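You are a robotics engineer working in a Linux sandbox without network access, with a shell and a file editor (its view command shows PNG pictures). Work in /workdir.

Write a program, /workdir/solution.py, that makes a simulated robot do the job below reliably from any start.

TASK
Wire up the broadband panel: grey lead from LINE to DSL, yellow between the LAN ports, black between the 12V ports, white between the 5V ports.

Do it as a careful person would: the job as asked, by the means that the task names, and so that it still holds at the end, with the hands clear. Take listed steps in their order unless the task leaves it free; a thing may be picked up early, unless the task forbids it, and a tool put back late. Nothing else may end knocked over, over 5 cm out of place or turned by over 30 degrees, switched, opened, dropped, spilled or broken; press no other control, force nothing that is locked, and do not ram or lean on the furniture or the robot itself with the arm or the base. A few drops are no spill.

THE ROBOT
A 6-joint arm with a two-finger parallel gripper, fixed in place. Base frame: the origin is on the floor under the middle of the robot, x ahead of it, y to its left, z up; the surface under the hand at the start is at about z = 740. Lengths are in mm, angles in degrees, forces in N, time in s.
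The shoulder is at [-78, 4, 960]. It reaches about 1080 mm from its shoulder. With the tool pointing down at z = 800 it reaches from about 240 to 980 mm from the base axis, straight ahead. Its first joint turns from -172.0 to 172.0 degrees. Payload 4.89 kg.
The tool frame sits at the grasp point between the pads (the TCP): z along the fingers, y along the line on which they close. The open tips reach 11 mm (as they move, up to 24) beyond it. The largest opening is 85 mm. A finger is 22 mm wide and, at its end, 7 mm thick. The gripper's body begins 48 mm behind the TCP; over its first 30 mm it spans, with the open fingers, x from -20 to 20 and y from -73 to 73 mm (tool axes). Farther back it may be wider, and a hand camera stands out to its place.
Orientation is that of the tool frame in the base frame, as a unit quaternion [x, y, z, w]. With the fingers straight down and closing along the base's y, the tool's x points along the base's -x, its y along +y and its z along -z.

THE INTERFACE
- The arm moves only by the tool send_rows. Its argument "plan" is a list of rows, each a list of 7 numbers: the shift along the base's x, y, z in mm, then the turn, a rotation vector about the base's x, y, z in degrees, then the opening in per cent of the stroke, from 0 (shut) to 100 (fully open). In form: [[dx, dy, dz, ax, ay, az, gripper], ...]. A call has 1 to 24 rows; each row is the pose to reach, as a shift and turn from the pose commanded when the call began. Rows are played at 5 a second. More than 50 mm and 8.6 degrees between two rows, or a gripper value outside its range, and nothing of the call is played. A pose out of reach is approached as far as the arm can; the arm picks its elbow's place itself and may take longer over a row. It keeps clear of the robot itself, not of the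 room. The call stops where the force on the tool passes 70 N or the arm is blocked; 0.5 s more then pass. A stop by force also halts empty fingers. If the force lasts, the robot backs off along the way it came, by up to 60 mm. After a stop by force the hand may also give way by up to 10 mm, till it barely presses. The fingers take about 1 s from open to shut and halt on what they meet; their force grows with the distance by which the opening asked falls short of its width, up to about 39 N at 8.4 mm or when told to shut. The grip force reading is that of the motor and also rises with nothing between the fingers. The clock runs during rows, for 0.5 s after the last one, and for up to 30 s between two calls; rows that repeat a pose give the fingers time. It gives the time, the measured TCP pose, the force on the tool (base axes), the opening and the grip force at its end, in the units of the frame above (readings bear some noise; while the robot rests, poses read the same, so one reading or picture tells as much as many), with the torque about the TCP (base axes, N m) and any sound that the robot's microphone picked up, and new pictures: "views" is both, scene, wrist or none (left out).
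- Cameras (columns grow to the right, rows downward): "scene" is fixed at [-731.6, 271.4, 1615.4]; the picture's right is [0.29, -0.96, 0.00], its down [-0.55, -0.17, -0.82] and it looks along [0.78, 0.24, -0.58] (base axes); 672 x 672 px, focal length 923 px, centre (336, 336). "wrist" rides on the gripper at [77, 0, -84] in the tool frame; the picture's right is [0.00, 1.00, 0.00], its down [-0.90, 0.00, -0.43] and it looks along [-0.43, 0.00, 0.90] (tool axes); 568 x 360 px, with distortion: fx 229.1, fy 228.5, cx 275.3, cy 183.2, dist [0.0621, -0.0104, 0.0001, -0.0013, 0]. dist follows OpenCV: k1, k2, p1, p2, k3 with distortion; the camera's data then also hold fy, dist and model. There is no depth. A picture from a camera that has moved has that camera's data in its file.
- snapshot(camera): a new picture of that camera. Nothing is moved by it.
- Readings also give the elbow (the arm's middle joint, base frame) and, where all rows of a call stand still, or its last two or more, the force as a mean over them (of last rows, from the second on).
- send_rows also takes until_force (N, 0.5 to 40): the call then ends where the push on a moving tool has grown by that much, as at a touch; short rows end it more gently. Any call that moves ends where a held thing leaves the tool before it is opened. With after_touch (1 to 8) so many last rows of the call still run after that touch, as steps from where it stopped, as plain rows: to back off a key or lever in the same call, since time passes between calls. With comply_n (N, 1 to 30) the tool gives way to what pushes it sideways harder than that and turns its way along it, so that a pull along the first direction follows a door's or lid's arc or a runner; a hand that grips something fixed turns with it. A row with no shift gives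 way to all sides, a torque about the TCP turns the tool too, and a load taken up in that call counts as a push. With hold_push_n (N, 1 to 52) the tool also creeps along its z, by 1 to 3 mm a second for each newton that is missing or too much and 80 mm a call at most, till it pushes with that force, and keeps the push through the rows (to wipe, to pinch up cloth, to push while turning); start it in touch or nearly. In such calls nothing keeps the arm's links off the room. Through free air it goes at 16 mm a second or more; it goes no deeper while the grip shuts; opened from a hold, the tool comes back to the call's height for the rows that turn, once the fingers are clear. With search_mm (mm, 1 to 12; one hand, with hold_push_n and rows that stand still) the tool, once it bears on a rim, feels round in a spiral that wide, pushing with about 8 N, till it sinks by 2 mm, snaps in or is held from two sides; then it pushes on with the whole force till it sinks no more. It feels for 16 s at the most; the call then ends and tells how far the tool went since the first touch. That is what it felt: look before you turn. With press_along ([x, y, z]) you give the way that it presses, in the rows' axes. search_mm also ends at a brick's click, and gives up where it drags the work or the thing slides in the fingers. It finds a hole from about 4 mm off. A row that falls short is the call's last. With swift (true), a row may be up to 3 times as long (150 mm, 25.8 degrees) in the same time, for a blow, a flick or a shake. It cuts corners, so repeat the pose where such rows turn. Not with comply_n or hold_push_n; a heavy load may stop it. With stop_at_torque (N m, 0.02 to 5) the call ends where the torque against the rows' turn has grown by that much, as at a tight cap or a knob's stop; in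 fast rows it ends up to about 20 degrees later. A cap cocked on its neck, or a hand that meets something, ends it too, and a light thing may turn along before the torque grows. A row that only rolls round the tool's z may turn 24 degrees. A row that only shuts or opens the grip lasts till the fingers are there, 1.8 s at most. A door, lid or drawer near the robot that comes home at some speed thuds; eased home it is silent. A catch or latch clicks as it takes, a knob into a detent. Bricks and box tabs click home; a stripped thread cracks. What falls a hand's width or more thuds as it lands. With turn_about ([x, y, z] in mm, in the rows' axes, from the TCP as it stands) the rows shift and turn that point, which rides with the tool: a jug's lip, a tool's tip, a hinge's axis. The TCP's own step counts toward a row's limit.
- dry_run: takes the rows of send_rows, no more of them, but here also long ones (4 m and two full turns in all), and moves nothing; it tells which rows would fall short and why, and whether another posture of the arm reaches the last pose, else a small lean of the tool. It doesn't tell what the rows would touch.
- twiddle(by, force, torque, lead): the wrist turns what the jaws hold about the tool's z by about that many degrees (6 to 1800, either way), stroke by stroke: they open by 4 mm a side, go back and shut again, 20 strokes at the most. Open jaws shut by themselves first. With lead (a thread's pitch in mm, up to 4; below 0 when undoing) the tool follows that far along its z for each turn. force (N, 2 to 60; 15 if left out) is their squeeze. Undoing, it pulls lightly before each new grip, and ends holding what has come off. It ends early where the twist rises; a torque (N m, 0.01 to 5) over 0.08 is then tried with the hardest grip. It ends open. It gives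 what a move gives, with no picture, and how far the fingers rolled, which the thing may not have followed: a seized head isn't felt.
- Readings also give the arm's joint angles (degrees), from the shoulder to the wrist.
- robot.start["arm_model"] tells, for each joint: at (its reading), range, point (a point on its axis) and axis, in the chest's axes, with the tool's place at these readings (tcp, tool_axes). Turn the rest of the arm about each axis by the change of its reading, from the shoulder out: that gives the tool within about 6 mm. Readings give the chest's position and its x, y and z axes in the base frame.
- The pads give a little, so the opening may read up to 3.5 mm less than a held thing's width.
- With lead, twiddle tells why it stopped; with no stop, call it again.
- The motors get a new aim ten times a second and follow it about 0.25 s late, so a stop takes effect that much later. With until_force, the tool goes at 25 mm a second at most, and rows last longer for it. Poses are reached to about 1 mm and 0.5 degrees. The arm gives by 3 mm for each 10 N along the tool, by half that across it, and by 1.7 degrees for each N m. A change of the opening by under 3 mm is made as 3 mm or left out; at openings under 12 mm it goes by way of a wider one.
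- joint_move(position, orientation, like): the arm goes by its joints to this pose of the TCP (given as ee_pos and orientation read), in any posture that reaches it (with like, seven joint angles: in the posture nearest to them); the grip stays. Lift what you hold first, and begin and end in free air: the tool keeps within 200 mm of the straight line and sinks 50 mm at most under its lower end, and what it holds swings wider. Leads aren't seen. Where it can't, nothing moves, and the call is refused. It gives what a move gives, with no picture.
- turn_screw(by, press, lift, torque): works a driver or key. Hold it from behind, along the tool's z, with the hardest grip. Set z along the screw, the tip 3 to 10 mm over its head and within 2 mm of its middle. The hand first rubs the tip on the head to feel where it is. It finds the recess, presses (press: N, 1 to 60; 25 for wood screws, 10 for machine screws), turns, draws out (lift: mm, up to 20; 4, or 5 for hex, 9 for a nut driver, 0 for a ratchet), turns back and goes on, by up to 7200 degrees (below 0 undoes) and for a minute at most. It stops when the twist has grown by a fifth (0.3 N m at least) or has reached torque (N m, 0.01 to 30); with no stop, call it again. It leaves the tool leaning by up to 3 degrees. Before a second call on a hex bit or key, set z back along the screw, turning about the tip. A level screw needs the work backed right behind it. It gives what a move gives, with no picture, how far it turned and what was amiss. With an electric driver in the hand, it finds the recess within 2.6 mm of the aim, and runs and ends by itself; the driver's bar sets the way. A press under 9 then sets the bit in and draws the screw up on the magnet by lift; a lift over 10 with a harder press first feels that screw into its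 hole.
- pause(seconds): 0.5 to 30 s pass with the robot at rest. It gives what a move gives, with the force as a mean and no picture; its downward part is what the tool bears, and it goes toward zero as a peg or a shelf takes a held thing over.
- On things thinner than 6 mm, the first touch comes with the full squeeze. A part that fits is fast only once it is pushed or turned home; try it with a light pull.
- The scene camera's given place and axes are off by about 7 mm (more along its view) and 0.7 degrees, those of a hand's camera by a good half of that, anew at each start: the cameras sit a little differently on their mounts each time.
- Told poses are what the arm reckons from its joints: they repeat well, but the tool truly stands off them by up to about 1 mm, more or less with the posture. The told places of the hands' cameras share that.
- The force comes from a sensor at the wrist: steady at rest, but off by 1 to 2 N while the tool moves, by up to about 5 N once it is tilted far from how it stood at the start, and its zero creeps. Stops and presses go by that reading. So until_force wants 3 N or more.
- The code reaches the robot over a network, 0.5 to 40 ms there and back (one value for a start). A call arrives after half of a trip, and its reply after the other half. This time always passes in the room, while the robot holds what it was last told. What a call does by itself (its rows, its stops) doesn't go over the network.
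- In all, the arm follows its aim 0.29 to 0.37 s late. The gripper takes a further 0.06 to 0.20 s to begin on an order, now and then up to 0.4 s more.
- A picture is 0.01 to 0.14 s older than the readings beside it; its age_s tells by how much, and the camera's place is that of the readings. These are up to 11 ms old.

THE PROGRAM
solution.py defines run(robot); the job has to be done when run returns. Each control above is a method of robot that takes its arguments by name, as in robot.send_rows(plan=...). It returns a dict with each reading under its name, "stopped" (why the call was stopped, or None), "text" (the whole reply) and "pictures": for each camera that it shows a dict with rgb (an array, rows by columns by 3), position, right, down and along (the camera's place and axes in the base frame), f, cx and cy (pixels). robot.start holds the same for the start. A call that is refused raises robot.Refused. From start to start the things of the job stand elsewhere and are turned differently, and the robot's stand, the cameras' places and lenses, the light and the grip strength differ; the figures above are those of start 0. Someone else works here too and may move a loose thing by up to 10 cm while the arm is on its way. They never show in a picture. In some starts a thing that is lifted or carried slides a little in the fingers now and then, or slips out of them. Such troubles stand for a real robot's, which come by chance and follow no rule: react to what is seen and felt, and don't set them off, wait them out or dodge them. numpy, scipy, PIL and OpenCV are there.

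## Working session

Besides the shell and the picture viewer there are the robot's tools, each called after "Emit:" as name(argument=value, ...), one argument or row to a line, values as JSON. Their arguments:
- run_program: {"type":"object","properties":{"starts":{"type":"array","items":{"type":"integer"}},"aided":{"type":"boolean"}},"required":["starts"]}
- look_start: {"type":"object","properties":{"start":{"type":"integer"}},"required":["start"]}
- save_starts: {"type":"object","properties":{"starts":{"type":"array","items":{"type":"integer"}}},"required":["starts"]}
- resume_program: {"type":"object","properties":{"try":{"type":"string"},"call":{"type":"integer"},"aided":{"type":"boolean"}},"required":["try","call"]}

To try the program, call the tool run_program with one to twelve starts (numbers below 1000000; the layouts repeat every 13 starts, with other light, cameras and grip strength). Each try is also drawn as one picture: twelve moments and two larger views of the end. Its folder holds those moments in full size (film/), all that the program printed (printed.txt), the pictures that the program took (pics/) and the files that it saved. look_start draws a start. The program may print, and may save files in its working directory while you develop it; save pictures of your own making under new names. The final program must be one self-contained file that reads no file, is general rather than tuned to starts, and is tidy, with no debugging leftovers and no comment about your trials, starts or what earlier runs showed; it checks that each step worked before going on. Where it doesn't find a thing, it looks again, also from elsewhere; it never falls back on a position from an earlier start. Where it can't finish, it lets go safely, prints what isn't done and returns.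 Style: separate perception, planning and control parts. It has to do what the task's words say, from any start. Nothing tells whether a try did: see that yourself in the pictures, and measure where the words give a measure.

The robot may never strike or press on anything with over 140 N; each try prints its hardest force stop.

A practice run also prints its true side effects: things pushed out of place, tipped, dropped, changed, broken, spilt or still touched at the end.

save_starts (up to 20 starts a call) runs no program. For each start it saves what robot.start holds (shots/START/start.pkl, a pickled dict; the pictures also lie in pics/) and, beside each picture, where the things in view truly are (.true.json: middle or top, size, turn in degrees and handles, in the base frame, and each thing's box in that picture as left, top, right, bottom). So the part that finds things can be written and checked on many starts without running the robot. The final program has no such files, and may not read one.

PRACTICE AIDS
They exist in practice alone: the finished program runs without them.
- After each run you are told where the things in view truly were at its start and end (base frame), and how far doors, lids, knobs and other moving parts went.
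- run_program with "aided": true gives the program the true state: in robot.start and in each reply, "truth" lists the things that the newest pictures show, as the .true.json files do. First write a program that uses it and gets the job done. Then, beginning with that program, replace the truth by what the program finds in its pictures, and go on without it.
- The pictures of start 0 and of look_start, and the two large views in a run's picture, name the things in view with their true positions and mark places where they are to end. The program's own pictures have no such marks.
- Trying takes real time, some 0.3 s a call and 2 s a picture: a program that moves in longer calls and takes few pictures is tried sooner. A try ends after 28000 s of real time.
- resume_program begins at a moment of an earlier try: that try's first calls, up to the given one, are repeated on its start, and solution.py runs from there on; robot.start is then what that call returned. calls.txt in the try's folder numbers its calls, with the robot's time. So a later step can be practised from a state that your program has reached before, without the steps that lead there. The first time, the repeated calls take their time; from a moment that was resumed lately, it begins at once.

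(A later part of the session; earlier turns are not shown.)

```bash
cd /workdir/dev; cat src/d_plugs.py
```

```text
# ----------------------------------------------------------------------------------------------
# Perception: the plugs
# ----------------------------------------------------------------------------------------------

def rounded_box(low, high, radius):
    """Points whose hull is a box with rounded edges."""
    ways = np.array([way for way in itertools.product((0, 1), repeat=3) if any(way)], float)
    ways /= np.linalg.norm(ways, axis=1, keepdims=True)
    inner = corners(np.add(low, radius), np.subtract(high, radius))
    return (inner[:, None] + radius * corners((-1, -1, -1), (1, 1, 1))[:, None] * ways).reshape(-1, 3)


def ring(x, radius):
    angles = np.linspace(0, 2 * np.pi, 10, endpoint=False)
    return np.c_[np.full(10, x), radius * np.cos(angles), radius * np.sin(angles)]


@lru_cache(None)
def plug_parts(kind):
    """A plug's convex parts, each as points in the plug's frame."""
    length, width, height = kind.tip
    low, high = np.array([-BODY_LENGTH, -kind.width / 2, -BODY_HEIGHT / 2]), np.array([0, kind.width / 2, BODY_HEIGHT / 2])
    parts = {"body": rounded_box(low, high, BODY_RADIUS), "box": corners(low, high),
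             "tail": np.r_[ring(-BODY_LENGTH, 3.8), ring(-TAIL_END, 2.8)],
             "tip": corners((0, -width / 2, -height / 2), (length, width / 2, height / 2))}
    if kind.round:
        parts["tip"] = np.r_[ring(0, width / 2), ring(length, width / 2)]
    if kind.contacts:
        parts["contacts"] = corners((length - 4.2, 1.8 - width / 2, height / 2), (length - 0.8, width / 2 - 1.8, height / 2))
    return parts


def outside_by(camera, points, pixels):
    """How far each pixel lies outside the outline of these points, in pixels; below 0 inside."""
    shown = camera.project(points)
    hull = shown[cv2.convexHull(shown.astype(np.float32), returnPoints=False)[:, 0]]
    normals = (np.roll(hull, -1, axis=0) - hull)[:, ::-1] * [1, -1]
    normals /= np.linalg.norm(normals, axis=1, keepdims=True) + 1e-9
    return (normals @ pixels.T - (normals * hull).sum(axis=1)[:, None]).max(axis=0)


def cover(distance, softness=0.55):
    return 0.5 - 0.5 * np.tanh(distance / (2 * softness))


class Patch:
    """The pixels round a plug in one view, to be explained by a drawing of the plug."""

    def __init__(self, view, plug, margin=6):
        self.camera = view.camera
        parts = plug_parts(plug.kind)
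        hull = plug.frame.outward(np.r_[parts["box"], parts["tip"], parts["tail"]])
        shown = self.camera.project(hull)
        low, high = np.rint(shown.min(axis=0) - margin).clip(0, 2000), np.rint(shown.max(axis=0) + margin).clip(0, 2000)
        pixels = np.stack(np.meshgrid(*(np.arange(a, b + 1) for a, b in zip(low, high))), -1).reshape(-1, 2)
        pixels = pixels[self.camera.shows(pixels) & (outside_by(self.camera, hull, pixels) < margin)]
        cord = plug.frame.outward(np.r_[ring(-TAIL_END - 1, 2.5), ring(-TAIL_END - 8, 6.0)])
        pixels = pixels[outside_by(self.camera, cord, pixels) > 1]
        columns, rows = pixels.astype(int).T
        seen = view.clear[rows, columns]
        self.pixels = pixels[seen]
        self.colours = np.sqrt(self.camera.rgb[rows, columns][seen] + 8.0)
        self.table = np.sqrt(view.table[rows, columns, 1][seen] / 130)
        self.weights = np.ones(len(self.pixels))
        self.paints = {}

    def layers(self, plug):
        """How much of each pixel each surface of the plug takes up, and what is left for the background."""
        parts, eye = plug_parts(plug.kind), plug.frame.inward(self.camera.centre)

        def distance(points):
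            return outside_by(self.camera, plug.frame.outward(points), self.pixels)

        box = parts["box"]
        faces = {}
        for axis, name in enumerate(("end", "side", "top")):
            level = box[:, axis].max() if eye[axis] > box[:, axis].mean() else box[:, axis].min()
            if abs(eye[axis] - box[:, axis].mean()) > np.ptp(box[:, axis]) / 2:
                faces[name] = cover(distance(box[box[:, axis] == level]).clip(None, 8), 1.4)
        shades = {"body": {name: share / sum(faces.values()) for name, share in faces.items()},
                  "tail": {"tail": 1.0}, "tip": {"tip": 1.0}}
        if "contacts" in parts:
            contacts = cover(distance(parts["contacts"]))
            shades["tip"] = {"tip": 1 - contacts, "contacts": contacts}
        order = (("tip", "body", "tail") if eye[0] > 0 else ("tail", "body", "tip") if eye[0] < -BODY_LENGTH
                 else ("body", "tip", "tail"))
        layers, left = {}, np.ones(len(self.pixels))
        for part in order:
            taken = left * cover(distance(parts[part]))
            layers.update({name: taken * share for name, share in shades[part].items()})
            left = left - taken
        front, middle = self.camera.project([plug.point, plug.middle])
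        way = (front - middle) / (np.linalg.norm(front - middle) + 1e-6)
        ahead, across = ((self.pixels - middle) @ np.array([way, way[::-1] * [1, -1]]).T).T
        layers["fading"] = layers.get("top", 0.0) * ahead / 20
        foot = distance(box[box[:, 2] < 0]).clip(0, None)
        for name, shade in (("table", 1.0), ("shadow", np.exp(-foot / 5)), ("across", across / 20), ("ahead", cover(-ahead, 5))):
            layers[name] = left * shade * self.table
        return layers

    def errors(self, plug):
        """What is left of each pixel's colour when each surface has the paint that fits best."""
        layers = self.layers(plug)
        shares = np.array(list(layers.values()))
        weighted = shares * self.weights ** 2
        paints = np.linalg.solve(weighted @ shares.T + 1e-3 * np.eye(len(shares)), weighted @ self.colours)
        self.paints = dict(zip(layers, paints))
        return shares.T @ paints - self.colours

    def reweigh(self, plug):
        """Give little weight to pixels that show something else."""
        for _ in range(3):
            squares = (self.errors(plug) ** 2).sum(axis=1)
            self.weights = (1 + squares / (4 * np.median(squares) + 0.2)) ** -0.5
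        return float(np.mean(np.log1p(squares / 0.5)))


def fit_plug(views, plug, spreads, rounds=5):
    """The plug's pose that explains these views best. The spreads tell how far each of the steps of
    Plug.changed is likely to be from zero; a step with no spread is left out."""
    spreads = np.array(spreads, float)
    free, step = np.flatnonzero(spreads), np.zeros(6)
    for _ in range(rounds):
        patches = [patch for patch in (Patch(view, plug.changed(step)) for view in views) if len(patch.pixels) > 150]
        for patch in patches:
            patch.reweigh(plug.changed(step))

        def misfits(step):
            moved = plug.changed(step)
            return np.concatenate([(patch.errors(moved) * patch.weights[:, None]).ravel() / 1.5 for patch in patches]
                                  + [step[free] / spreads[free]])

        for _ in range(2):
            here = misfits(step)
            slopes = np.array([(misfits(step + 0.05 * np.eye(6)[axis]) - here) / 0.05 for axis in free])
            change = 1.3 * np.linalg.solve(slopes @ slopes.T, -slopes @ here)
            step[free] += change / max(1.0, np.max(abs(change) / np.array([1.5, 1.5, 1.5, 6, 6, 10])[free]))
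    return plug.changed(step), patches


def thick_spots(view, look):
    """Places on the table where something of this look is as thick as a plug, and no thicker."""
    step = 1.5
    span = np.arange(-1.25, 1.25, step / view.camera.centre[2]) * view.camera.centre[2]
    points = grid(view.camera.centre[0] + span, view.camera.centre[1] + span, 8.0)[:, :, 0]
    values = np.nan_to_num(view.read(view.looks[look], points))
    thick = blur(values, 4.0 / step)
    tops = (thick > 0.62) & (thick >= cv2.dilate(thick, np.ones((11, 11)))) & (blur(values, 16.0 / step) < 0.55)
    return points[tops & (np.hypot(span[:, None], span) < span[-1])]


@lru_cache(None)
def plug_probes(kind, pale_tip):
    """Probes round a plug's outline: x, y, the way that the plug's height shifts it, and the weight
    with which it should (above 0) or should not (below 0) have the plug's colour."""
    half, rows = kind.width / 2, []
    for side in (-1, 1):
        for x in (-24, -17, -11, -4):
            rows += [(x, side * (half - 2.5), 0, 0.6 * side, 1.0), (x, side * (half + 2.5), 0, side, -1.0)]
        rows += [(-25.5, 3 * side, -0.6, 0, 1.0), (-2.5, 3 * side, 0.6, 0, 1.0), (-31.5, 7.5 * side, -1, 0.4 * side, -1.5),
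                 (3.5 + pale_tip * kind.tip[0], 2 * side, 1 - 0.6 * pale_tip, 0, -1.0), (4, 8 * side, 1, 0.5 * side, -0.5)]
    rows += [(x, 0, 0, 0, 1.0) for x in (-35, -31, -18, -10) + (kind.tip[0] / 2,) * pale_tip]
    return np.array(rows, float).T


def plug_likeness(views, look, kind, places):
    """How well a plug with its middle and heading at each of these places fits the views, up to 1."""
    x, y, x_way, y_way, weights = plug_probes(kind, kind in (PHONE, MICRO))
    ahead = np.stack([np.cos(np.radians(places[:, 3:])), np.sin(np.radians(places[:, 3:])), 0 * places[:, 3:]], -1)
    left, middle = np.cross(UP, ahead), places[:, None, :3]
    fan, reach = np.meshgrid(np.radians(np.arange(-64, 65, 16)), (6.0, 12.0))
    total, seen = 0.0, 6.0
    for view in views:
        def at(x, y):
            return view.read(view.looks[look], middle + ahead * (x + BODY_LENGTH / 2)[..., None] + left * y[..., None])

        sight = middle - view.camera.centre
        forward, across = (abs((sight * way).sum(axis=-1) / sight[..., 2]) * BODY_HEIGHT / 2 for way in (ahead, left))
        cords = [at((start + way * reach * np.cos(fan)).ravel(), (reach * np.sin(fan)).ravel())
                 .reshape(-1, *fan.shape).min(axis=1).max(axis=1) for start, way in ((-TAIL_END, -1), (kind.tip[0] + 1, 1))]
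        values = np.c_[at(x + x_way * forward, y + y_way * across), ramp(np.transpose(cords), 0.1, 0.6)]
        shares = np.r_[weights, 4.0, -3.0] * 300 / np.linalg.norm(sight, axis=-1)
        total = total + np.nansum(shares * (2 * values - 1), axis=1)
        seen = seen + (abs(shares) * np.isfinite(values)).sum(axis=1)
    return total / seen


def plug_at(views, look, spot):
    """The plug of this look that fits best near a spot; None if what lies there has no lead's brightness."""
    views = [view for view in views if np.isfinite(view.read(view.lightness, spot[None]))[0]]
    seeds = [(spot[0] + dx, spot[1] + dy, 7.0, heading)
             for dx in (-4, 0, 4) for dy in (-4, 0, 4) for heading in range(-180, 180, 15)]
    spreads = np.geomspace(3, 0.6, 5)[:, None] * [1, 1, 0.7 * (len(views) > 1), 3]
    found = []
    for lead, kind in ((lead, kind) for lead in LEADS if lead.look == look for kind in lead.kinds):
        place, score = climb(seeds, lambda places: plug_likeness(views, look, kind, places)
                             - np.interp(places[:, 2], (0, 6, 56), (0.6, 0, 0.2)), spreads, 120)
        found.append(Plug(lead, kind, place[:3] + turn(place[3])[:, 0] * BODY_LENGTH / 2, wrap(place[3]), score=score))
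    light = plug_lightness(views, max(found, key=lambda plug: plug.score))
    return max((plug for plug in found if plug.lead.lightness[0] <= light < plug.lead.lightness[1]),
               key=lambda plug: plug.score, default=None)


def plug_lightness(views, plug):
    top = plug.frame.outward(grid((-21, -14, -7), (-2, 2), BODY_HEIGHT / 2).reshape(-1, 3))
    values = np.array([view.read(view.lightness, top) for view in views])
    return np.median(values[np.isfinite(values)]) if np.isfinite(values).any() else np.nan


def find_plugs(views, looks, near=None):
    """The loose plugs with these looks, the surest first; with near, only those round that point."""
    found = []
    for look in looks:
        spots = []
        for spot in (spot for view in views for spot in thick_spots(view, look)):
            if all(np.linalg.norm(spot - other) > 10 for other in spots) and (near is None or np.linalg.norm(spot - near) < 35):
                spots.append(spot)
        found += [plug_at(views, look, spot) for spot in spots]
    plugs = []
    for plug in sorted((plug for plug in found if plug and plug.score > 0.62), key=lambda plug: -plug.score):
        if all(np.linalg.norm(plug.middle - other.middle) > (24 if other.lead.look == plug.lead.look else 10) for other in plugs):
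            plugs.append(plug)
    return plugs


def measure_plug(views, expected, kinds):
    """The exact pose of a plug and which of these kinds it is, from close views; None if it isn't there."""
    lead = expected.lead
    rough = min(find_plugs(views, [lead.look], expected.middle),
                key=lambda plug: np.linalg.norm(plug.middle - expected.middle), default=None)
    if rough is None or rough.lead is not lead or rough.score < 0.72:
        return None
    fits = [fit_plug(views, replace(rough, kind=kind), (5, 5, 5, 15, 15, 10), 7) for kind in kinds]
    plug, patches = min(fits, key=lambda fit: sum(patch.reweigh(fit[0]) for patch in fit[1]))
    if len(patches) < 2 or np.linalg.norm(plug.middle - expected.middle) > 15:
        return None
    lies_flat = abs(plug.pitch) < 2 and plug.middle[2] < 8
    return plug.changed(np.array([0, 0, 0, 0, -plug.pitch * lies_flat, 0]))


def plug_in_port(lead, port, standout):
    return Plug(lead, port.kind, np.array([-standout, port.y, PORT_HEIGHT]), 0.0)


def measure_standout(view, lead, port):
    """How far a port's plug stands out from its seat, seen from above; None if the port has no plug."""
    standouts = np.arange(-1, 14, 0.5)
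    places = np.c_[-standouts - BODY_LENGTH / 2, np.tile([port.y, PORT_HEIGHT, 0.0], (len(standouts), 1))]
    scores = plug_likeness([view], lead.look, port.kind, places)
    if scores.max() < 0.45:
        return None
    plug, _ = fit_plug([view], plug_in_port(lead, port, standouts[scores.argmax()]), (6, 1, 0, 3, 0, 0))
    return -float(plug.point[0])


class Scene:
    """What a round of pictures from above shows: the table, the loose plugs and other things that stand about."""
    CELL, CORNER = 3.0, np.array([-520.0, -640.0])

    def __init__(self, views, leads):
        self.views = views
        self.cells = grid(np.arange(self.CORNER[0], 90, self.CELL), np.arange(self.CORNER[1], 520, self.CELL), 0)[:, :, 0]
        littered = [self.littered(self.cells + height * UP) for height in (2.5, 9.0, 16.0)]
        self.bare = ~np.any(littered, axis=0)
        self.table = self.find_table(~littered[0])
        self.plugs = [plug for plug in find_plugs(views, sorted({lead.look for lead in leads}))
                      if plug.lead in leads and plug.middle[0] < 70 and abs(plug.middle[1]) < 480]
        self.clutter = self.find_clutter()

    def littered(self, points):
        """Whether something other than the bare table is at these points; unseen points count as taken."""
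        readings = np.array([view.read(view.looks["any"], points) for view in self.views])
        return ~np.isfinite(readings).any(axis=0) | (agreed(readings) > 0.25)

    def find_table(self, bare):
        """For each cell, how far it lies within the outline of the table as far as that was seen."""
        outline = np.zeros(bare.shape, np.uint8)
        broad = np.argwhere(~grow(~bare, 5))[:, ::-1].astype(np.int32)
        if len(broad):
            cv2.fillConvexPoly(outline, cv2.convexHull(broad), 1)
        return self.depth_in(grow(outline, 5))

    def depth_in(self, mask):
        return cv2.distanceTransform(mask.astype(np.uint8), cv2.DIST_L2, 5) * self.CELL

    def at(self, chart, points):
        """The values that a chart of the cells has at these points."""
        return sample(chart.astype(np.float32), ((np.asarray(points)[..., :2] - self.CORNER) / self.CELL)[..., ::-1])

    def find_clutter(self):
        """Columns, as boxes, that hold whatever stands on the table thicker than a cord and taller than a plug."""
        cell, levels = 12.0, np.array([24.0, 50.0, 80.0, 110.0, 140.0])
        points = grid(np.arange(-480, 90, cell), np.arange(-600, 500, cell), levels)
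        taken = np.zeros(points.shape[:3], bool)
        for part, radius, quorum in ((np.s_[:, :, :1], 4, 2), (np.s_[:, :, 1:], 12, 1)):
            thick = [grow(~grow(view.clear & (blur(view.looks["any"], 1.0) < 0.4), radius) & view.clear, radius + 2)
                     for view in self.views]
            taken[part] = agreed([view.read(mask, points[part]) for view, mask in zip(self.views, thick)], quorum) > 0.5
        feet = points[:, :, 0] * [1, 1, 0]
        taken[(self.at(self.table, feet) < 32) | (feet[..., 0] > -50) & (abs(feet[..., 1]) < 310)] = False
        for plug in (plug for plug in self.plugs if plug.score > 0.75):
            taken[np.linalg.norm(feet - plug.middle, axis=-1) < 28, 0] = False
        heights = (taken * levels).max(axis=2) * grow(taken[:, :, 0], 4)
        feet, heights = feet[heights > 0], heights[heights > 0, None]
        return np.stack([feet - [cell / 2, cell / 2, 0], feet + [cell / 2, cell / 2, 14] + heights * UP], axis=1)

    def plugs_of(self, lead, anchor=None):
        """A lead's loose plugs: the one within its length of the port that holds it, or else up to two."""
        plugs = [plug for plug in self.plugs if plug.lead is lead]
        found = [] if anchor else plugs[:1]
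        for root in [plug_in_port(lead, anchor, 0.0)] if anchor else found[:]:
            found += [plug for plug in plugs if 0 < np.linalg.norm(plug.middle - root.middle) < lead.span + 30][:1]
        return found

    def cord_of(self, lead):
        """The cells that have a lead's look and lie within its length of its plugs."""
        readings = [view.read(view.looks[lead.look], self.cells + 2.5 * UP) for view in self.views]
        detour = sum(np.linalg.norm(self.cells - plug.middle, axis=-1) for plug in self.plugs_of(lead))
        return (agreed(readings) > 0.45) & (detour < lead.span + 45) & ((self.table > 8) | (self.cells[..., 0] > -30))

    def crowding(self, lead):
        """For each cell, how close anything but this lead lies to it, from 0 to 1."""
        return ramp(self.depth_in(self.bare | grow(self.cord_of(lead), 5)), 34, 8)

    @cached_property
    def hazard(self):
        """For each cell, how close the table's edge or a standing thing is, from 0 to 1."""
        free = np.ones(self.bare.shape, bool)
        free[tuple(np.rint((self.clutter.mean(axis=1)[:, :2] - self.CORNER) / self.CELL).astype(int).T)] = False
        edge = ramp(self.table, 55, 20) * (self.cells[..., 0] < -70)
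        return np.maximum(edge, ramp(self.depth_in(free), 85, 35))


class Surroundings:
    """Where other things lie close round a plug."""
    STEP, HALF, LEVELS = 1.5, 48.0, np.array([2.5, 10.0, 16.0, 24.0])

    def __init__(self, views, plug, doubt):
        self.corner = plug.middle[:2] - self.HALF
        span = np.arange(0, 2 * self.HALF, self.STEP)
        points = grid(self.corner[0] + span, self.corner[1] + span, self.LEVELS)
        readings = np.array([view.read(view.looks["any"], points, grow(view.camera.outline(plug.solids(doubt), plug.frame), 2))
                             for view in views])
        self.taken = ramp(agreed(readings, np.where(self.LEVELS < 5, 1, 2)), 0.3, 0.6)

    def hindrance(self, points):
        """The area, in square centimetres, in which things reach up to these points, given 1.5 mm apart."""
        rows, columns = np.rint((points[:, :2] - self.corner) / self.STEP).astype(int).clip(0, len(self.taken) - 1).T
        return (self.taken[rows, columns] * (points[:, 2:] < self.LEVELS + 2.5)).max(axis=1).sum() * self.STEP ** 2 / 100
```

```bash
cd /workdir/dev; cat src/e_plan.py
```

```text
# ----------------------------------------------------------------------------------------------
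# Planning
# ----------------------------------------------------------------------------------------------

WIDE, NARROW = 30.0, 24.0
CLEAR_HEIGHT = 82.0
HANG_OFFSET = 75.0
STANDOUT_LIMIT = 1.5


def gap(pose, opening, boxes):
    """A lower bound of the distance between the hand and these upright boxes; below 0 if they meet."""
    boxes = boxes[np.linalg.norm(np.clip(pose.point, boxes[:, 0], boxes[:, 1])[:, :2] - pose.point[:2], axis=1) < 230]
    if not len(boxes):
        return 100.0
    axes, hand = pose.frame.axes.T, np.array(hand_solids(opening), float)
    ways = np.r_[np.eye(3), axes, np.cross(axes[:, None], np.eye(3)).reshape(-1, 3)]
    lengths = np.linalg.norm(ways, axis=1, keepdims=True)
    ways = (ways / (lengths + 1e-9))[lengths[:, 0] > 0.01].T
    apart = abs((pose.frame.outward(hand.mean(axis=1)) @ ways)[:, None] - boxes.mean(axis=1) @ ways)
    sizes = (np.ptp(hand, axis=1) @ abs(axes @ ways))[:, None] + np.ptp(boxes, axis=1) @ abs(ways)
    return float((apart - sizes / 2).max(axis=2).min())


class Room:
    """What the hand has to keep clear of: hard things, and the cords that hang from the seated plugs."""

    def __init__(self, seated=(), clutter=np.zeros((0, 2, 3))):
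        self.clutter = clutter
        plugs = [((-48, port.y - 9, PORT_HEIGHT - 7), (0, port.y + 9, PORT_HEIGHT + 7)) for port in seated]
        loops = [((-125, port.y - 42, 25), (0, port.y + 42, PORT_HEIGHT + 5)) for port in seated]
        self.hard = np.r_[np.array([*PANEL_SOLIDS, *plugs], float), clutter]
        self.loops = np.array(loops, float).reshape(-1, 2, 3)
        self.all = np.r_[self.hard, self.loops]

    def route(self, start, goal, opening):
        """The waypoints of a free way between two poses: straight, or else higher and farther from the panel."""
        def moved(pose, x, z):
            return replace(pose, point=np.array([min(pose.point[0], x), pose.point[1], max(pose.point[2], z)]))

        def clearance(way):
            return min(gap(pose, opening, self.all) for pose in along(way, 12, 6))

        ways = [[start, goal]] + [[start, moved(start, x, z), moved(goal, x, z), goal] for x, z in (
            (100, 115), (-110, 115), (-150, 115), (100, 160), (-190, 160), (100, 250))]
        ways += [[start, moved(start, 100, z), moved(start, -190, z), moved(goal, -190, z), moved(goal, 100, z), goal] for z in (160, 250)]
        wanted = min(8.0, gap(start, opening, self.all) - 0.5, gap(goal, opening, self.all) - 0.5)
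        return next((way for way in ways if clearance(way) >= wanted), None) or max(ways, key=clearance)

    def way(self, start, poses, opening):
        """The waypoints of a free way from a pose through these others."""
        return [pose for a, b in zip([start, *poses], poses) for pose in self.route(a, b, opening)[1:]]


@dataclass(frozen=True, eq=False)
class Grasp:
    """A way to take a plug. Exact ones allow plugging it in; the others only laying it elsewhere.
    In a backward one the camera is on the side of the plug's tip."""
    plug: Plug
    pose: Pose
    opening: float
    backward: bool
    exact: bool
    cost: float

    @property
    def approach(self):
        return self.pose.backed((CLEAR_HEIGHT + 27 - self.pose.point[2]) / np.cos(np.radians(self.pose.tilt)))

    @property
    def heading(self):
        """The plug's heading once it is held, counted through the wrist's turn."""
        return self.pose.heading - np.sign(self.pose.heading) * 180 * self.backward

    def held(self, point):
        """Where a point on the plug's axis is in the tool frame, once the fingers have centred it."""
        return self.pose.frame.inward(point) * [1, 0, 1]

    def holding(self, middle, heading, roll=0.0):
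        """The tool's pose that holds the plug level, with its middle at this point."""
        sign = -1 if self.backward else 1
        attitude = Pose(self.pose.point, heading + self.pose.heading - self.heading,
                        self.pose.tilt - sign * self.plug.pitch, sign * roll)
        return attitude.placing(self.held(self.plug.middle), middle)


def finger_ends(plug):
    """The two corners at the end of the pads, in the tool frame, when they hold this plug."""
    return np.array([[side * PAD_HALF_WIDTH, 0, finger_reach(plug.kind.width)] for side in (-1, 1)])


def grasp_pose(plug, heading, tilt, back, aside=0.0):
    """The pose that has the pads down at the plug's underside, and this far back from its front."""
    upright, pose = replace(plug, roll=0.0).frame, Pose(np.zeros(3), heading, tilt)
    ends = finger_ends(plug) @ pose.frame.axes.T @ upright.axes
    return pose.shifted(upright.outward([-back - ends[:, 0].max(), aside, 1 - BODY_HEIGHT / 2 - ends[:, 2].min()]))


def grasp_options(plug, surroundings, exact):
    """Ways to set the fingers round a plug, with costs for a poor hold and for things under the fingers."""
    ends, upright = finger_ends(plug), replace(plug, roll=0.0).frame
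    leans, twists, backs = (((20, 13, 28), (0, -10, 10), (5.5, 8.5)) if exact
                            else ((18, 4, 32), (0, -16, 16), (4, -4, 11)))
    for backward, lean, twist, back, floor, (opening, aside) in itertools.product(
            (False,) if exact else (False, True), leans, twists, backs, (1.0, 5.5),
            ((WIDE, 0), (NARROW, 0), (WIDE, -4.5), (WIDE, 4.5))):
        tilt = np.clip(lean + (-plug.pitch if backward else plug.pitch), -5, 38)
        pose = grasp_pose(plug, wrap(plug.heading + twist + 180 * backward), tilt, back, aside)
        pose = pose.shifted(UP * max(0.0, floor - pose.frame.outward(ends)[:, 2].min()))
        depth = BODY_HEIGHT / 2 - upright.inward(pose.frame.outward(ends.mean(axis=0)))[2]
        across = np.arange(0.75 - opening / 2 - 8, opening / 2 + 8, 1.5)
        swept = pose.frame.outward(grid(np.arange(-12, 12.1, 1.5), across, ends[0, 2]).reshape(-1, 3))
        swept = swept[abs(upright.inward(swept)[:, 1]) > plug.kind.width / 2]
        cost = (0.04 * abs(lean - leans[0]) + 0.06 * abs(twist) + 0.12 * abs(back - backs[0]) + 0.1 * abs(aside)
                + 0.3 * (opening == NARROW) + 0.5 * backward + (0.7 if exact else 0.4) * max(0.0, 8 - depth)
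                + 14 * surroundings.hindrance(swept))
        if depth > 3.5 and cost < 16 and (not exact or 11 < tilt - plug.pitch < 42):
            yield Grasp(plug, pose, opening, backward, exact, cost)


def curl_cost(lead, anchor, heading):
    """The cost of bringing a lead's second plug round from the wrong side, which leaves a curl in the cord."""
    return lead.span / 80 * (anchor is not None and heading * lead.side(anchor) < -110)


def plan_grasp(plug, surroundings, room, reach, exact, anchor):
    """The best grasp for which there is room, or None. The anchor is the port that holds the lead, if any."""
    options = []
    for grasp in grasp_options(plug, surroundings, exact):
        for pose in (replace(grasp.pose, heading=grasp.pose.heading + turns) for turns in (0, -360, 360)):
            if reach.allows(pose):
                options.append(replace(grasp, pose=pose, cost=grasp.cost + exact * curl_cost(plug.lead, anchor, pose.heading)))

    def clearance(grasp, boxes):
        return min(gap(pose, grasp.opening, boxes) for pose in along([grasp.approach, grasp.pose], 15, 90))

    free = (grasp for grasp in sorted(options, key=lambda grasp: grasp.cost)
            if gap(grasp.pose, grasp.opening, room.hard) > 4 and clearance(grasp, room.hard) > 4)
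    for grasp in itertools.islice(free, 6):
        if reach.confirms([grasp.approach, grasp.pose]):
            return replace(grasp, cost=grasp.cost + 2 * (clearance(grasp, room.loops) < 0))
    return None


def plan_looks(grasp, room, reach):
    """Poses for two close pictures of a plug: one from the side, then one from where it will be taken."""
    heading, looks = grasp.pose.heading, []
    inward = -1 if heading > 0 else 1
    for turns in ((60, 80, -60, 45, -80, 110), (0, 15, -15, -35, 130, 160)):
        poses = (Pose(np.zeros(3), heading + inward * angle, tilt).placing([20, 0, distance], grasp.plug.middle)
                 for distance in (72, 104, 135) for angle in turns for tilt in (20, 32, 8))
        looks += itertools.islice((pose for pose in poses if reach.allows(pose) and gap(pose, WIDE, room.all) > 6
                                   and all(abs(pose.heading - other.heading) > 44 for other in looks) and reach.confirms([pose])), 1)
    return looks


def under_loop(points):
    """How deep points lie where the yellow lead will hang, or too near the panel; 0 if they don't."""
    x, y = points[..., 0], points[..., 1] - np.mean([port.y for port in YELLOW.ports])
    return np.maximum(190 * (1 - np.hypot(x / 190, y / 225)), x + 120).clip(0, None)


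def outlays(lead, anchor, scene, reach):
    """Where a lead's free plug may lie while this port holds the other: (cost, middle, heading), the best first."""
    crowding, side, options = scene.crowding(lead), lead.side(anchor), []
    widest = 15 + lead.span / 9
    for angle in range(-70, 71, 10):
        way = turn(angle)[:, 0]
        middle = np.array([-BODY_LENGTH / 2, anchor.y, BODY_HEIGHT / 2]) - 0.94 * lead.span * way
        patch = middle + np.array([25 * way, [0, 0, 0], [-22, 0, 0], [-45, 0, 0]])
        heading = 180 * side + 1.25 * angle
        if not reach.allows(Pose(middle, heading - 4 * side)):
            heading -= 360 * side
        cost = (2 * scene.at(crowding, patch).sum() + 20 * scene.at(scene.hazard, patch).max() + max(0.0, abs(angle) - widest) / 3
                + abs(angle + side * (widest - 15)) / 40 + curl_cost(lead, anchor, heading))
        options.append((float(cost), middle, heading))
    return sorted(options, key=lambda option: option[0])


def parkings(lead, scene):
    """Where a loose lead may be laid out straight: (cost, the held plug's middle, heading), the best first."""
    places = grid(np.arange(-360, -139, 20), np.arange(-300, 301, 20), np.arange(-120, 121, 15)).reshape(-1, 3)
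    ways = np.c_[np.cos(np.radians(places[:, 2])), np.sin(np.radians(places[:, 2]))]
    stations = np.r_[-25, np.linspace(0, lead.span, 13), lead.span + 25]
    weights = np.interp(abs(stations - lead.span / 2), (lead.span / 2 - 40, lead.span / 2), (0.5, 1.5))
    points = places[:, None, :2] - ways[:, None] * stations[:, None]
    costs = (scene.at(scene.crowding(lead), points) @ weights + 20 * scene.at(scene.hazard, points).max(axis=1)
             + under_loop(points + [15, 0]).max(axis=1) / 6 + abs(points.mean(axis=1) - [-240, 0]).sum(axis=1) / 400)
    if lead is WHITE:
        costs += 2 * ramp(np.linalg.norm(points - [-BLACK.span, 0], axis=-1).min(axis=1), 130, 70)
    return [(costs[index], np.r_[places[index, :2], BODY_HEIGHT / 2], places[index, 2]) for index in np.argsort(costs)[:60]]


class Carriage:
    """The poses through which a held plug is carried. A loose lead is lifted till it hangs clear and is
    laid out from above, so that it drags nothing along; an anchored one is led round within its length."""

    def __init__(self, grasp, scene, room, reach, anchor):
        self.grasp, self.scene, self.room, self.reach, self.anchor = grasp, scene, room, reach, anchor
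        self.lead = grasp.plug.lead

    def hanging(self, point, heading, roll=0.0):
        """The pose from which the other plug hangs above a point."""
        return self.grasp.holding((*(point[:2] + HANG_OFFSET * turn(heading)[:2, 0]), self.lead.span + 35), heading, roll)

    def tethered(self, point, heading):
        """The pose high above a point, or as much nearer to the anchor as the cord needs."""
        root, height = plug_in_port(self.lead, self.anchor, 0.0).middle, 0.48 * self.lead.span
        way = (point - root)[:2]
        most = np.sqrt((0.9 * self.lead.span) ** 2 - (height - PORT_HEIGHT) ** 2)
        return self.grasp.holding((*(root[:2] + way * min(1.0, most / np.linalg.norm(way))), height), heading)

    def rise(self, start, heading, far):
        """Up from where the plug is, while the other plug lies at far."""
        if self.anchor:
            return [self.tethered(start, heading)]
        top = self.hanging(np.clip(far[:2], (-320, -190), (-200, 220)), heading)
        low = self.grasp.holding(start, heading)
        return [low.shifted((top.point - low.point) * [0.35, 0.35, 0.6]), top]

    def arc(self, far, end, heading, roll=0.0):
        """Down round the point where the hanging plug touches the table, till the held one is at end."""
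        way = (end - far)[:2]
        radius, first = np.hypot(np.linalg.norm(way), end[2]), heading + wrap(bearing(far, end) - heading)
        angles = np.linspace(np.arccos(HANG_OFFSET / radius), np.arcsin(end[2] / radius), 5)
        return [self.hanging(far, first, roll)] + [
            self.grasp.holding((*(far[:2] + way * radius * np.cos(angle) / np.linalg.norm(way)), radius * np.sin(angle)),
                               first + share * (heading - first), roll)
            for angle, share in zip(angles, (0, 0, 0.15, 0.5, 1))]

    def feasible(self, poses):
        return (all(self.reach.allows(pose) and gap(pose, WIDE, self.room.hard) > 5 for pose in poses)
                and self.reach.confirms([self.grasp.approach, poses[0], poses[-1]]))

    def to_port(self, port):
        """The poses that end before a port, and where the other plug will lie; or None."""
        end = np.array([-59.0, port.y, CLEAR_HEIGHT])
        if self.anchor:
            return [self.tethered(end - [25, 0, 0], 0.0), self.grasp.holding(end, 0.0)], None
        fars = (middle - [45, 0, 0] for _, middle, _ in outlays(self.lead, port, self.scene, self.reach)[:6])
        return next(((self.arc(far, end, 0.0), far) for far in fars if self.feasible(self.arc(far, end, 0.0))), None)

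    def to_table(self, roll=0.0):
        """The poses that end with the plug on the table, or just above it if it is to be rolled; or None."""
        places = outlays(self.lead, self.anchor, self.scene, self.reach) if self.anchor else parkings(self.lead, self.scene)
        for _, middle, heading in places:
            end = middle + UP * (18 if roll else 1)
            if self.anchor:
                heading = self.grasp.heading + wrap(heading - self.grasp.heading)
                ways = ([self.tethered(end, turned), self.grasp.holding(end + 20 * UP, turned, roll), self.grasp.holding(end, turned, roll)]
                        for turned in (heading, 0.85 * heading))
            else:
                arc = self.arc(middle - self.lead.span * turn(heading)[:, 0], end + 20 * UP, heading, roll)
                ways = [[*arc, self.grasp.holding(end, heading, roll)]]
            for poses in filter(self.feasible, ways):
                return poses
        return None


def rake_pose(x, y, z):
    """The pose that has the lowest edge of the shut fingers at this point."""
    return Pose(np.zeros(3), 0.0, 40.0).placing([PAD_HALF_WIDTH, 0, finger_reach(0)], (x, y, z))


def rake_options(points, room, target):
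    """Places where the shut fingers can reach behind the cord at these points to draw it out, with their costs."""
    for y in np.arange(-380, 330, 10):
        strip = points[abs(points[:, 1] - y) < 12, 0]
        if len(strip) < 5 or strip.max() < -200:
            continue
        cord = np.percentile(strip, 90)
        x = next((x for x in np.arange(cord + 14, cord - 8, -2) if gap(rake_pose(x, y, 0), 0, room.hard) > 3), None)
        if x is not None and min(gap(rake_pose(x - back, y, 0), 0, room.hard) for back in range(20, 160, 20)) > 3:
            off = abs(np.hypot(*(target.tail[:2] - (cord, y))) - 90) / 30 if target else -cord / 30
            yield np.array([x, y]), off + 0.5 * max(0.0, cord + 5 - x) + 4 * (gap(rake_pose(x - 40, y, 0), 0, room.loops) < 0)


@dataclass(frozen=True, eq=False)
class Step:
    """Something to do next, at a place: "plug in", "shift", "rake", or "replug" a plug that is in a port."""
    action: str
    place: np.ndarray
    cost: float
    grasp: Grasp = None
    port: Port = None


class Planner:
    """Chooses the next step for a scene. Seated tells, for each port with a plug, how far that stands out."""

    def __init__(self, scene, seated, reach, tried):
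        self.scene, self.seated, self.reach, self.tried = scene, seated, reach, tried
        self.room = Room(seated, scene.clutter)

    def anchor(self, lead):
        return next((port for port in lead.ports if port in self.seated), None)

    def free_ports(self, lead):
        return [port for port in lead.ports if port not in self.seated]

    def loose(self, lead):
        return self.scene.plugs_of(lead, self.anchor(lead)) if self.free_ports(lead) else []

    def far_end(self, plug):
        """Where a lead's other plug is, or would be if the lead lay straight."""
        others = [other.middle for other in self.loose(plug.lead) if np.linalg.norm(other.middle - plug.middle) > 25]
        return others[0] if others else plug.middle - plug.lead.span * turn(plug.heading)[:, 0]

    def grasp(self, plug, exact, views=()):
        """The best grasp for a plug; with views, these are close ones and the plug's pose is exact."""
        surroundings = Surroundings([*self.scene.views, *views], plug, 1.0 if views else 2.5)
        return plan_grasp(plug, surroundings, self.room, self.reach, exact, self.anchor(plug.lead))

    def carriage(self, grasp):
        return Carriage(grasp, self.scene, self.room, self.reach, self.anchor(grasp.plug.lead))

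    def step(self, action, place, cost, **details):
        """A step, made dearer by each earlier one of its kind at this place."""
        repeats = sum(action == step.action and np.linalg.norm(place[:2] - step.place[:2]) < 20 for step in self.tried)
        return Step(action, place, cost + 7 * repeats, **details)

    def plugging(self, lead):
        ports = self.free_ports(lead)[:1 if lead is GREY else 2]
        extras = [0.0 if self.anchor(lead) else 0.5 * outlays(lead, port, self.scene, self.reach)[0][0] for port in ports]
        for plug in self.loose(lead):
            grasp = self.grasp(plug, True)
            for port, extra in zip(ports, extras):
                if grasp and (port.kind == plug.kind or len(ports) == 1):
                    cost = grasp.cost + min(extra, 3.0) + 20 * max(0.0, 0.78 - plug.score)
                    yield self.step("plug in", plug.middle, cost, grasp=grasp, port=port)

    def replugging(self, lead, port, cost):
        plug = plug_in_port(lead, port, max(0.0, self.seated[port]))
        grasp = Grasp(plug, grasp_pose(plug, 0.0, 20.0, 5.5), WIDE, False, True, 0.0)
        return self.step("replug", plug.middle, cost, grasp=grasp, port=port)

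    def freeing(self, lead, extra):
        """Steps that bring a lead to a better place."""
        plugs = self.loose(lead)
        for plug in plugs:
            grasp = self.grasp(plug, False)
            if grasp:
                yield self.step("shift", plug.middle, extra + 0.7 * grasp.cost + 20 * max(0.0, 0.78 - plug.score), grasp=grasp)
        target = max(plugs, key=lambda plug: plug.middle[0], default=None)
        for place, cost in rake_options(self.scene.cells[self.scene.cord_of(lead)], self.room, target):
            yield self.step("rake", place, extra + 6 + cost + 10 * (place[0] < -80))

    def touches(self, lead, points, distance):
        """Whether a lead's cord comes this near to any of the points."""
        return len(points) and self.scene.at(self.scene.depth_in(~self.scene.cord_of(lead)), points).min() < distance

    def in_the_way(self, lead):
        """Whether this lead lies across the yellow one, or where that will hang."""
        plugs = self.loose(lead)
        if self.anchor(lead) or not plugs:
            return not self.anchor(lead)
        points = np.linspace(plugs[0].middle, self.far_end(plugs[0]), 30)
        return under_loop(points).max() > 0 or self.touches(YELLOW, points, 6)

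    def tidying(self, leads):
        return min((step for lead in leads if self.in_the_way(lead) for step in self.freeing(lead, 0.0)),
                   key=lambda step: step.cost, default=None)

    def connecting(self, lead):
        for port in lead.ports:
            if self.seated.get(port, 0.0) > STANDOUT_LIMIT:
                return self.replugging(lead, port, 0.0)
        steps = list(self.plugging(lead))
        if all(step.cost > 7 for step in steps):
            steps += self.freeing(lead, 7.0)
            if self.anchor(lead):
                steps.append(self.replugging(lead, self.anchor(lead), 18.0))
            middles = [plug.middle for plug in self.loose(lead)]
            for other in LEADS:
                if other is not lead and self.anchor(other) is None and self.touches(other, middles, 28):
                    steps += self.freeing(other, 10.0)
        return min(steps, key=lambda step: step.cost, default=None)
```

```bash
cd /workdir/dev; cat src/f_control.py
```

```text
# ----------------------------------------------------------------------------------------------
# Control
# ----------------------------------------------------------------------------------------------

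EMPTY_WIDTH = 10.0


class Setback(Exception):
    """A step didn't work; another look may show how to go on."""


class Arm:
    """The robot, with poses given in a frame of choice."""
    STROKE = 85.0

    def __init__(self, robot):
        self.robot, self.reading = robot, robot.start
        self.frame = Frame(np.zeros(3), np.eye(3))
        self.opening = self.STROKE
        self.clicks = 0
        joints, (x, y, _) = self.reading["joint angles"], self.reading["ee_pos"]
        self.wrist_range = robot.start["arm_model"]["range"][-1]
        self.wrist_zero = wrap(bearing((0, 0), -self.base_tool.axes[:, 0]) - joints[0] + joints[-1])
        self.arm_offset = np.hypot(x, y) * np.sin(np.arctan2(y, x) - np.radians(joints[0]))

    @property
    def base_tool(self):
        return Frame(np.array(self.reading["ee_pos"], float), Rotation.from_quat(self.reading["orientation"]).as_matrix())

    @property
    def frame_heading(self):
        return bearing((0, 0), self.frame.axes[:, 0])

    @property
    def pose(self):
        """The measured pose; its heading is counted through the wrist's turn."""
        tool, joints = self.base_tool, self.reading["joint angles"]
        heading, roll, lean = Rotation.from_matrix(self.frame.axes.T @ tool.axes * [-1, 1, -1]).as_euler("ZXY", degrees=True)
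        rough = self.wrist_zero + joints[0] - joints[-1] - self.frame_heading
        return Pose(self.frame.inward(tool.origin), rough + wrap(heading - rough), -lean, roll)

    @property
    def force(self):
        return np.array(self.reading.get("mean force", self.reading["force"])) @ self.frame.axes

    @property
    def width(self):
        return self.reading["width"]

    def allows(self, pose):
        """Whether the wrist can turn that far, by a quick estimate."""
        x, y, _ = self.frame.outward(pose.frame.outward([0, 0, -240]))
        shoulder = np.degrees(np.arctan2(y, x) - np.arcsin(np.clip(self.arm_offset / np.hypot(x, y), -1, 1)))
        return self.wrist_range[0] + 4 < self.wrist_zero + shoulder - pose.heading - self.frame_heading < self.wrist_range[1] - 4

    def confirms(self, poses):
        """Whether the robot finds these poses in reach, one after the other."""
        return "fall short" not in self.robot.dry_run(plan=self.rows(along([self.pose, *poses], 400, 60)))["text"]

    def rows(self, poses):
        tool = self.base_tool
        return [[*map(float, self.frame.outward(pose.point) - tool.origin),
                 *map(float, Rotation.from_matrix(self.frame.axes @ pose.frame.axes @ tool.axes.T).as_rotvec(degrees=True)),
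                 100 * self.opening / self.STROKE] for pose in poses]

    def send(self, rows, **options):
        """Play rows; True if nothing stopped them."""
        self.reading = self.robot.send_rows(plan=rows, **options)
        self.clicks += any(line.startswith("heard") and ("snap" in line or "click" in line) for line in self.reading["text"].splitlines())
        return not self.reading["stopped"]

    def follow(self, waypoints, stride=45.0, **options):
        """Go through these poses; True if nothing stopped the arm."""
        poses = along([self.pose, *waypoints], stride, 7.5)
        for first in range(0, len(poses), 21):
            if not self.send(self.rows(poses[first:first + 21] + poses[-1:] * (first + 21 >= len(poses))), **options):
                return False
        return True

    def go(self, *waypoints, **options):
        if not self.follow(waypoints, **options):
            raise Setback(f"the arm was stopped ({self.reading['stopped']})")

    def nudge(self, shift, **options):
        """Shift the aim, whatever load the tool is under."""
        return self.send([[*map(float, self.frame.axes @ shift), 0, 0, 0, 100 * self.opening / self.STROKE]] * 2, **options)

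    def set_opening(self, opening):
        if opening != self.opening:
            self.opening = opening
            self.nudge(np.zeros(3))

    def picture(self, camera="wrist"):
        return Camera(self.robot.snapshot(camera=camera)["pictures"][camera])


def push_home(arm, grasp, port):
    """Plug the held plug in, from before the port. True once it has clicked or bears on its seat;
    otherwise it is drawn back again."""
    length, ahead = port.kind.tip[0], np.array([1.0, 0.0, 0.0])
    ready = grasp.holding((-length - 5 - BODY_LENGTH / 2, port.y, PORT_HEIGHT), 0.0)
    front, clicks = grasp.held(grasp.plug.point), arm.clicks

    def depth():
        return arm.pose.frame.outward(front)[0] + length

    def push():
        return rest - arm.force[0]

    def unload():
        for _ in range(4):
            if push() > 3:
                arm.nudge(-ahead * push() / 4.0)

    def press():
        """Go on in short steps, till the plug bears on its seat, or stays on the rim, or jams."""
        while arm.width > EMPTY_WIDTH and gap(arm.pose, port.kind.width, np.array(PANEL_SOLIDS)) > 0.3:
            limit = 22 if arm.clicks > clicks else 52 if depth() > 2.5 else 12
            if push() > limit or not arm.nudge(ahead * 2.2):
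                break
        return arm.clicks > clicks or (push() > 45 and abs(depth() - length) < 1.5)

    for search in (4.0, 8.0):
        arm.go(ready, stride=12)
        arm.go(ready)
        rest = arm.force[0]
        arm.nudge(ahead * 3.5)
        home = press()
        if not home and depth() < length - 1 and arm.width > EMPTY_WIDTH:
            unload()
            arm.send(arm.rows([arm.pose] * 3), hold_push_n=18, search_mm=search,
                     press_along=[*map(float, arm.frame.axes @ ahead)])
            home = press()
        unload()
        if home:
            return True
        arm.nudge(-ahead * (max(depth(), 0.0) + 5))
        if arm.width < EMPTY_WIDTH:
            break
    return False


class Job:
    """The work, step by step: look, choose a step, do it."""
    SURVEY = ((-265, -170), (-120, -290), (-120, -10), (-120, 265), (-265, 130))
    WIDER_SURVEY = ((-330, 260), (-360, 0), (-200, -380), (-30, -360), (-200, -100), (-200, 120))

    def __init__(self, robot):
        self.robot, self.arm = robot, Arm(robot)
        self.mount, self.room = np.zeros(6), Room()
        self.seated, self.tried = {}, []
        self.held = None

    def missing(self, ports):
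        return [port for port in ports if self.seated.get(port, np.inf) > STANDOUT_LIMIT]

    def work(self):
        self.calibrate(self.find_panel())
        for _ in range(3):
            for lead in LEADS:
                self.connect(lead)
            self.inspect(PORTS)
            if not self.missing(PORTS):
                break
        self.travel(Pose(np.array([-200.0, 0.0, 300.0])))

    # Looking

    def find_panel(self):
        """The panel's rough place; if the first pictures don't show it, the arm swings round for others."""
        arm, cameras = self.arm, [Camera(picture) for picture in self.robot.start["pictures"].values()]
        start = arm.pose
        for swing in (-35, 35, -75, 75, -115, 115, None):
            place = locate_panel(cameras, TABLE_HEIGHT)
            if place is not None:
                return place
            if swing is not None and abs(bearing((0, 0), start.point) + swing) < 150:
                self.swing_to(Pose(turn(swing) @ start.point, bearing((0, 0), start.point) + swing))
                cameras = [arm.picture("scene"), arm.picture()]
        raise Setback("the panel was not found")

    def swing_to(self, goal):
        """Go to a pose on an arc round the robot's base."""
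        arm = self.arm
        poses = arm.pose.way_to(goal, 60, 10)
        (x0, y0, _), (x1, y1, _) = arm.frame.outward([arm.pose.point, goal.point])
        for index, share in enumerate(np.linspace(0, 1, len(poses) + 1)[1:]):
            radius = np.hypot(x0, y0) * (1 - share) + np.hypot(x1, y1) * share
            angle = np.arctan2(y0, x0) * (1 - share) + np.arctan2(y1, x1) * share
            flat = arm.frame.inward([radius * np.cos(angle), radius * np.sin(angle), 0])
            poses[index] = replace(poses[index], point=np.r_[flat[:2], poses[index].point[2]])
        arm.go(*poses)

    def calibrate(self, place):
        """Measure where the camera sits on the hand and where the ports are."""
        arm = self.arm
        arm.frame = panel_frame(*place)
        self.swing_to(Pose(np.array([-290, 20, arm.pose.point[2]])))
        arm.go(Pose(np.array([-290, 20, 140])))
        fingers = []
        for opening in (WIDE, Arm.STROKE):
            arm.set_opening(opening)
            arm.nudge(np.zeros(3))
            fingers.append(FingerEdges(arm.picture().within(arm.base_tool), arm.width))
        calibration = Calibration(place, fingers)

        def pictures(views):
            cameras = []
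            for *point, heading, tilt in views:
                arm.go(Pose(np.array(point, float), heading, tilt))
                cameras.append(arm.picture())
            return cameras

        for views in (((-135, -140, 125, 35, 25), (-125, 20, 135, 0, -5), (-135, 170, 125, -35, 25)),
                      ((-140, 120, 110, 0, 25), (-140, 0, 110, 0, 25), (-140, -120, 110, 0, 25))):
            calibration.refine(pictures(views), (30, 8, 4))
            if len(calibration.confirmed()) >= 5:
                break
        else:
            raise Setback("the ports were not found")
        arm.frame = calibration.frame
        calibration.refine(pictures([(-60, y, 96, 0, 20) for y in (215, 130, 20, -75, -190)]), (5, 3))
        arm.frame, self.mount = calibration.frame, calibration.mount

    def travel(self, goal):
        self.arm.go(*self.room.route(self.arm.pose, goal, self.arm.opening)[1:])

    def view_from(self, pose):
        arm = self.arm
        self.travel(pose)
        return View(arm.picture().mounted(self.mount).within(arm.frame), arm.pose.frame, arm.width)

    def survey(self, places, views=()):
        """Look over the table and return a planner for what lies there."""
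        self.arm.set_opening(WIDE)
        poses = [Pose(np.array([x, y, 215.0])) for x, y in places]
        if np.linalg.norm(poses[-1].point - self.arm.pose.point) < np.linalg.norm(poses[0].point - self.arm.pose.point):
            poses.reverse()
        views = [*views, *(self.view_from(pose) for pose in poses if self.arm.confirms([pose]))]
        return self.planner_for(Scene(views, [lead for lead in LEADS if self.missing(lead.ports)]))

    def planner_for(self, scene):
        planner = Planner(scene, self.seated, self.arm, self.tried)
        self.room = planner.room
        return planner

    def inspect(self, ports):
        """Look at ports from above and note how their plugs sit; one that doesn't seem home gets more looks."""
        view = None
        for port in sorted(ports, key=lambda port: port.y):
            lead, standouts = next(lead for lead in LEADS if port in lead.ports), []
            for offset in (30, -35, 70):
                if standouts or view is None or abs(view.camera.centre[1] - port.y) > 60:
                    view = self.view_from(Pose(np.array([10.0, port.y + offset, 240.0])))
                standout = measure_standout(view, lead, port)
                standouts.append(np.inf if standout is None else standout)
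                if standouts[-1] <= STANDOUT_LIMIT:
                    break
            self.seated[port] = min(standouts)
            if np.isinf(self.seated[port]):
                del self.seated[port]
        self.room = Room(self.seated, self.room.clutter)

    def look_closely(self, rough, planner):
        """The grasp for a plug, planned anew from close pictures."""
        views = [self.view_from(pose) for pose in plan_looks(rough, self.room, self.arm)]
        plug = measure_plug(views, rough.plug, {port.kind for port in planner.free_ports(rough.plug.lead)})
        if plug is None:
            raise Setback("the plug is not where it was seen")
        exact = planner.grasp(plug, True, views) if rough.exact else None
        loose = planner.grasp(plug, False, views) if exact is None or exact.cost > 7 else None
        grasp = loose if loose and (exact is None or loose.cost + 5 < exact.cost) else exact
        if grasp is None:
            raise Setback("there is no room for the fingers")
        return grasp

    # Acting

    def connect(self, lead):
        """Do one step after another till both of a lead's plugs are in, or no step is left to try."""
        tidyings = 0
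        for _ in range(18):
            if not self.missing(lead.ports):
                return
            try:
                planner = self.survey(self.SURVEY)
                if planner.free_ports(lead) and not planner.loose(lead):
                    planner = self.survey(self.WIDER_SURVEY, planner.scene.views)
                step = None
                if lead is YELLOW and planner.anchor(lead) is None and tidyings < 7:
                    step = planner.tidying((BLACK, WHITE))
                    tidyings += 1
                step = step or planner.connecting(lead)
                if step is None or step.cost > 45:
                    return print(f"{lead.colour} lead: there is no way to get at it")
                self.tried.append(step)
                self.do(step, planner)
            except Setback as setback:
                print(f"{lead.colour} lead: {setback}")
                self.give_back()

    def do(self, step, planner):
        if step.action == "rake":
            return self.rake(*step.place)
        if step.action == "replug":
            self.unplug(step.grasp, step.port)
            planner = self.planner_for(planner.scene)
            return self.deliver(planner, step.port, step.place - [30, 0, 0])
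        grasp = self.look_closely(step.grasp, planner)
        if planner.carriage(grasp).to_table() is None:
            raise Setback("there is no room to lay the plug")
        self.pick(grasp)
        self.deliver(planner, step.port if grasp.exact else None, grasp.plug.middle)

    def close_on(self, grasp):
        """Bring the fingers round a plug and shut them."""
        arm = self.arm
        arm.set_opening(grasp.opening)
        self.travel(grasp.approach)
        arm.go(grasp.pose.backed(18), stride=25)
        if not arm.follow([grasp.pose], stride=4, until_force=6):
            arm.nudge(UP * 0.8)
        if arm.pose.point[2] > grasp.pose.point[2] + 5:
            raise Setback("the fingers met something")
        arm.set_opening(0.0)
        arm.nudge(np.zeros(3))
        if not BODY_HEIGHT - 1.3 < arm.width < max(kind.width for kind in grasp.plug.lead.kinds) + 1.3:
            raise Setback(f"the fingers closed to {arm.width} mm")
        self.held = replace(grasp, pose=arm.pose)

    def pick(self, grasp):
        self.close_on(grasp)
        self.carry([self.arm.pose.shifted(20 * UP)], 8)

    def unplug(self, grasp, port):
        self.close_on(grasp)
        self.arm.go(self.arm.pose.shifted([-30, 0, 0]), stride=3)
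        if self.arm.width < EMPTY_WIDTH:
            self.held = None
            raise Setback("the fingers slid off the plug")
        del self.seated[port]

    def carry(self, poses, guard=None):
        """Take the held plug through these poses; with a guard, stop where the lead pulls that hard."""
        arm = self.arm
        arrived = arm.follow(self.room.way(arm.pose, poses, arm.width), stride=16, **({"until_force": guard} if guard else {}))
        if arm.width < EMPTY_WIDTH:
            self.held = None
            raise Setback("the plug slipped out of the fingers")
        if not arrived:
            raise Setback(f"the lead was caught ({arm.reading['stopped']})")

    def deliver(self, planner, port, start):
        """Plug the held plug in, if a port is given and that works; else lay it down, off its side if it is on it."""
        grasp, width = self.held, self.arm.width
        lead, carriage = grasp.plug.lead, planner.carriage(grasp)
        guard = 6 if carriage.anchor else None
        fitting = [other for other in planner.free_ports(lead) if abs(other.kind.width - width) < 1.4 - 0.2 * (other.kind.width < width)]
        self.carry(carriage.rise(start, grasp.heading, planner.far_end(grasp.plug)), guard or 10)
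        if port and fitting:
            port = port if port in fitting else fitting[0]
            poses, far = carriage.to_port(port) or (None, None)
            if poses:
                self.carry(poses, guard)
                if push_home(self.arm, grasp, port):
                    self.seated[port] = 0.0
                    self.let_go()
                    return self.inspect([port])
                print(f"{lead.colour} lead: the plug didn't go into the port {port.name}")
                self.carry([poses[-1], *carriage.rise(np.array([-70, port.y, CLEAR_HEIGHT]), 0.0, far)], guard or 10)
        on_its_side = width < BODY_HEIGHT + 0.35 and not grasp.plug.kind.round
        poses = on_its_side and carriage.to_table(np.copysign(50, grasp.plug.roll)) or carriage.to_table()
        if not poses:
            raise Setback("there is no room to lay the plug")
        self.carry(poses[:-1], guard)
        self.arm.follow(poses[-1:], stride=4, until_force=5)
        self.let_go()

    def give_back(self):
        """After a setback, lower a held plug to the table, away from the panel, and let go."""
        arm = self.arm
        if self.held and arm.width > EMPTY_WIDTH:
            pose = arm.pose
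            middle = pose.frame.outward(self.held.held(self.held.plug.middle))
            aside = pose.shifted([min(0.0, -150 - middle[0]), 0, 0])
            arm.follow([aside], stride=16, until_force=6)
            arm.follow([arm.pose.shifted(UP * (BODY_HEIGHT / 2 + 2 - middle[2]))], stride=16, until_force=6)
        self.let_go()

    def let_go(self):
        """Open the fingers and draw them back."""
        arm = self.arm
        self.held = None
        arm.set_opening(WIDE)
        pose = arm.pose
        rise = max(0.0, CLEAR_HEIGHT + 40 - pose.point[2])
        drawn = pose.backed(min(rise, 45.0))
        arm.follow([drawn, replace(drawn.shifted(UP * (pose.point[2] + rise - drawn.point[2])), roll=0.0)], stride=20)

    def rake(self, x, y):
        """Reach behind a cord with the shut fingers and draw it away from the panel."""
        arm = self.arm
        self.travel(rake_pose(x - 55, y, CLEAR_HEIGHT))
        arm.set_opening(0.0)
        arm.go(rake_pose(x - 12, y, 17), stride=15)
        arm.go(rake_pose(x, y, 16), stride=4, until_force=8)
        if not arm.follow([rake_pose(x, y, -1)], stride=3, until_force=4):
            arm.nudge(UP * 0.8)
        arm.follow([arm.pose.shifted([-135, 0, 0])], stride=10, until_force=12)
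        arm.go(arm.pose.shifted([0, 0, CLEAR_HEIGHT]))


def run(robot):
    job = Job(robot)
    try:
        job.work()
    except (Setback, robot.Refused) as trouble:
        print(f"Stopped: {trouble}")
        job.give_back()
    missing = [port.name for port in job.missing(PORTS)]
    print("Not plugged in: " + ", ".join(missing) if missing else "All four leads are plugged in.")
```

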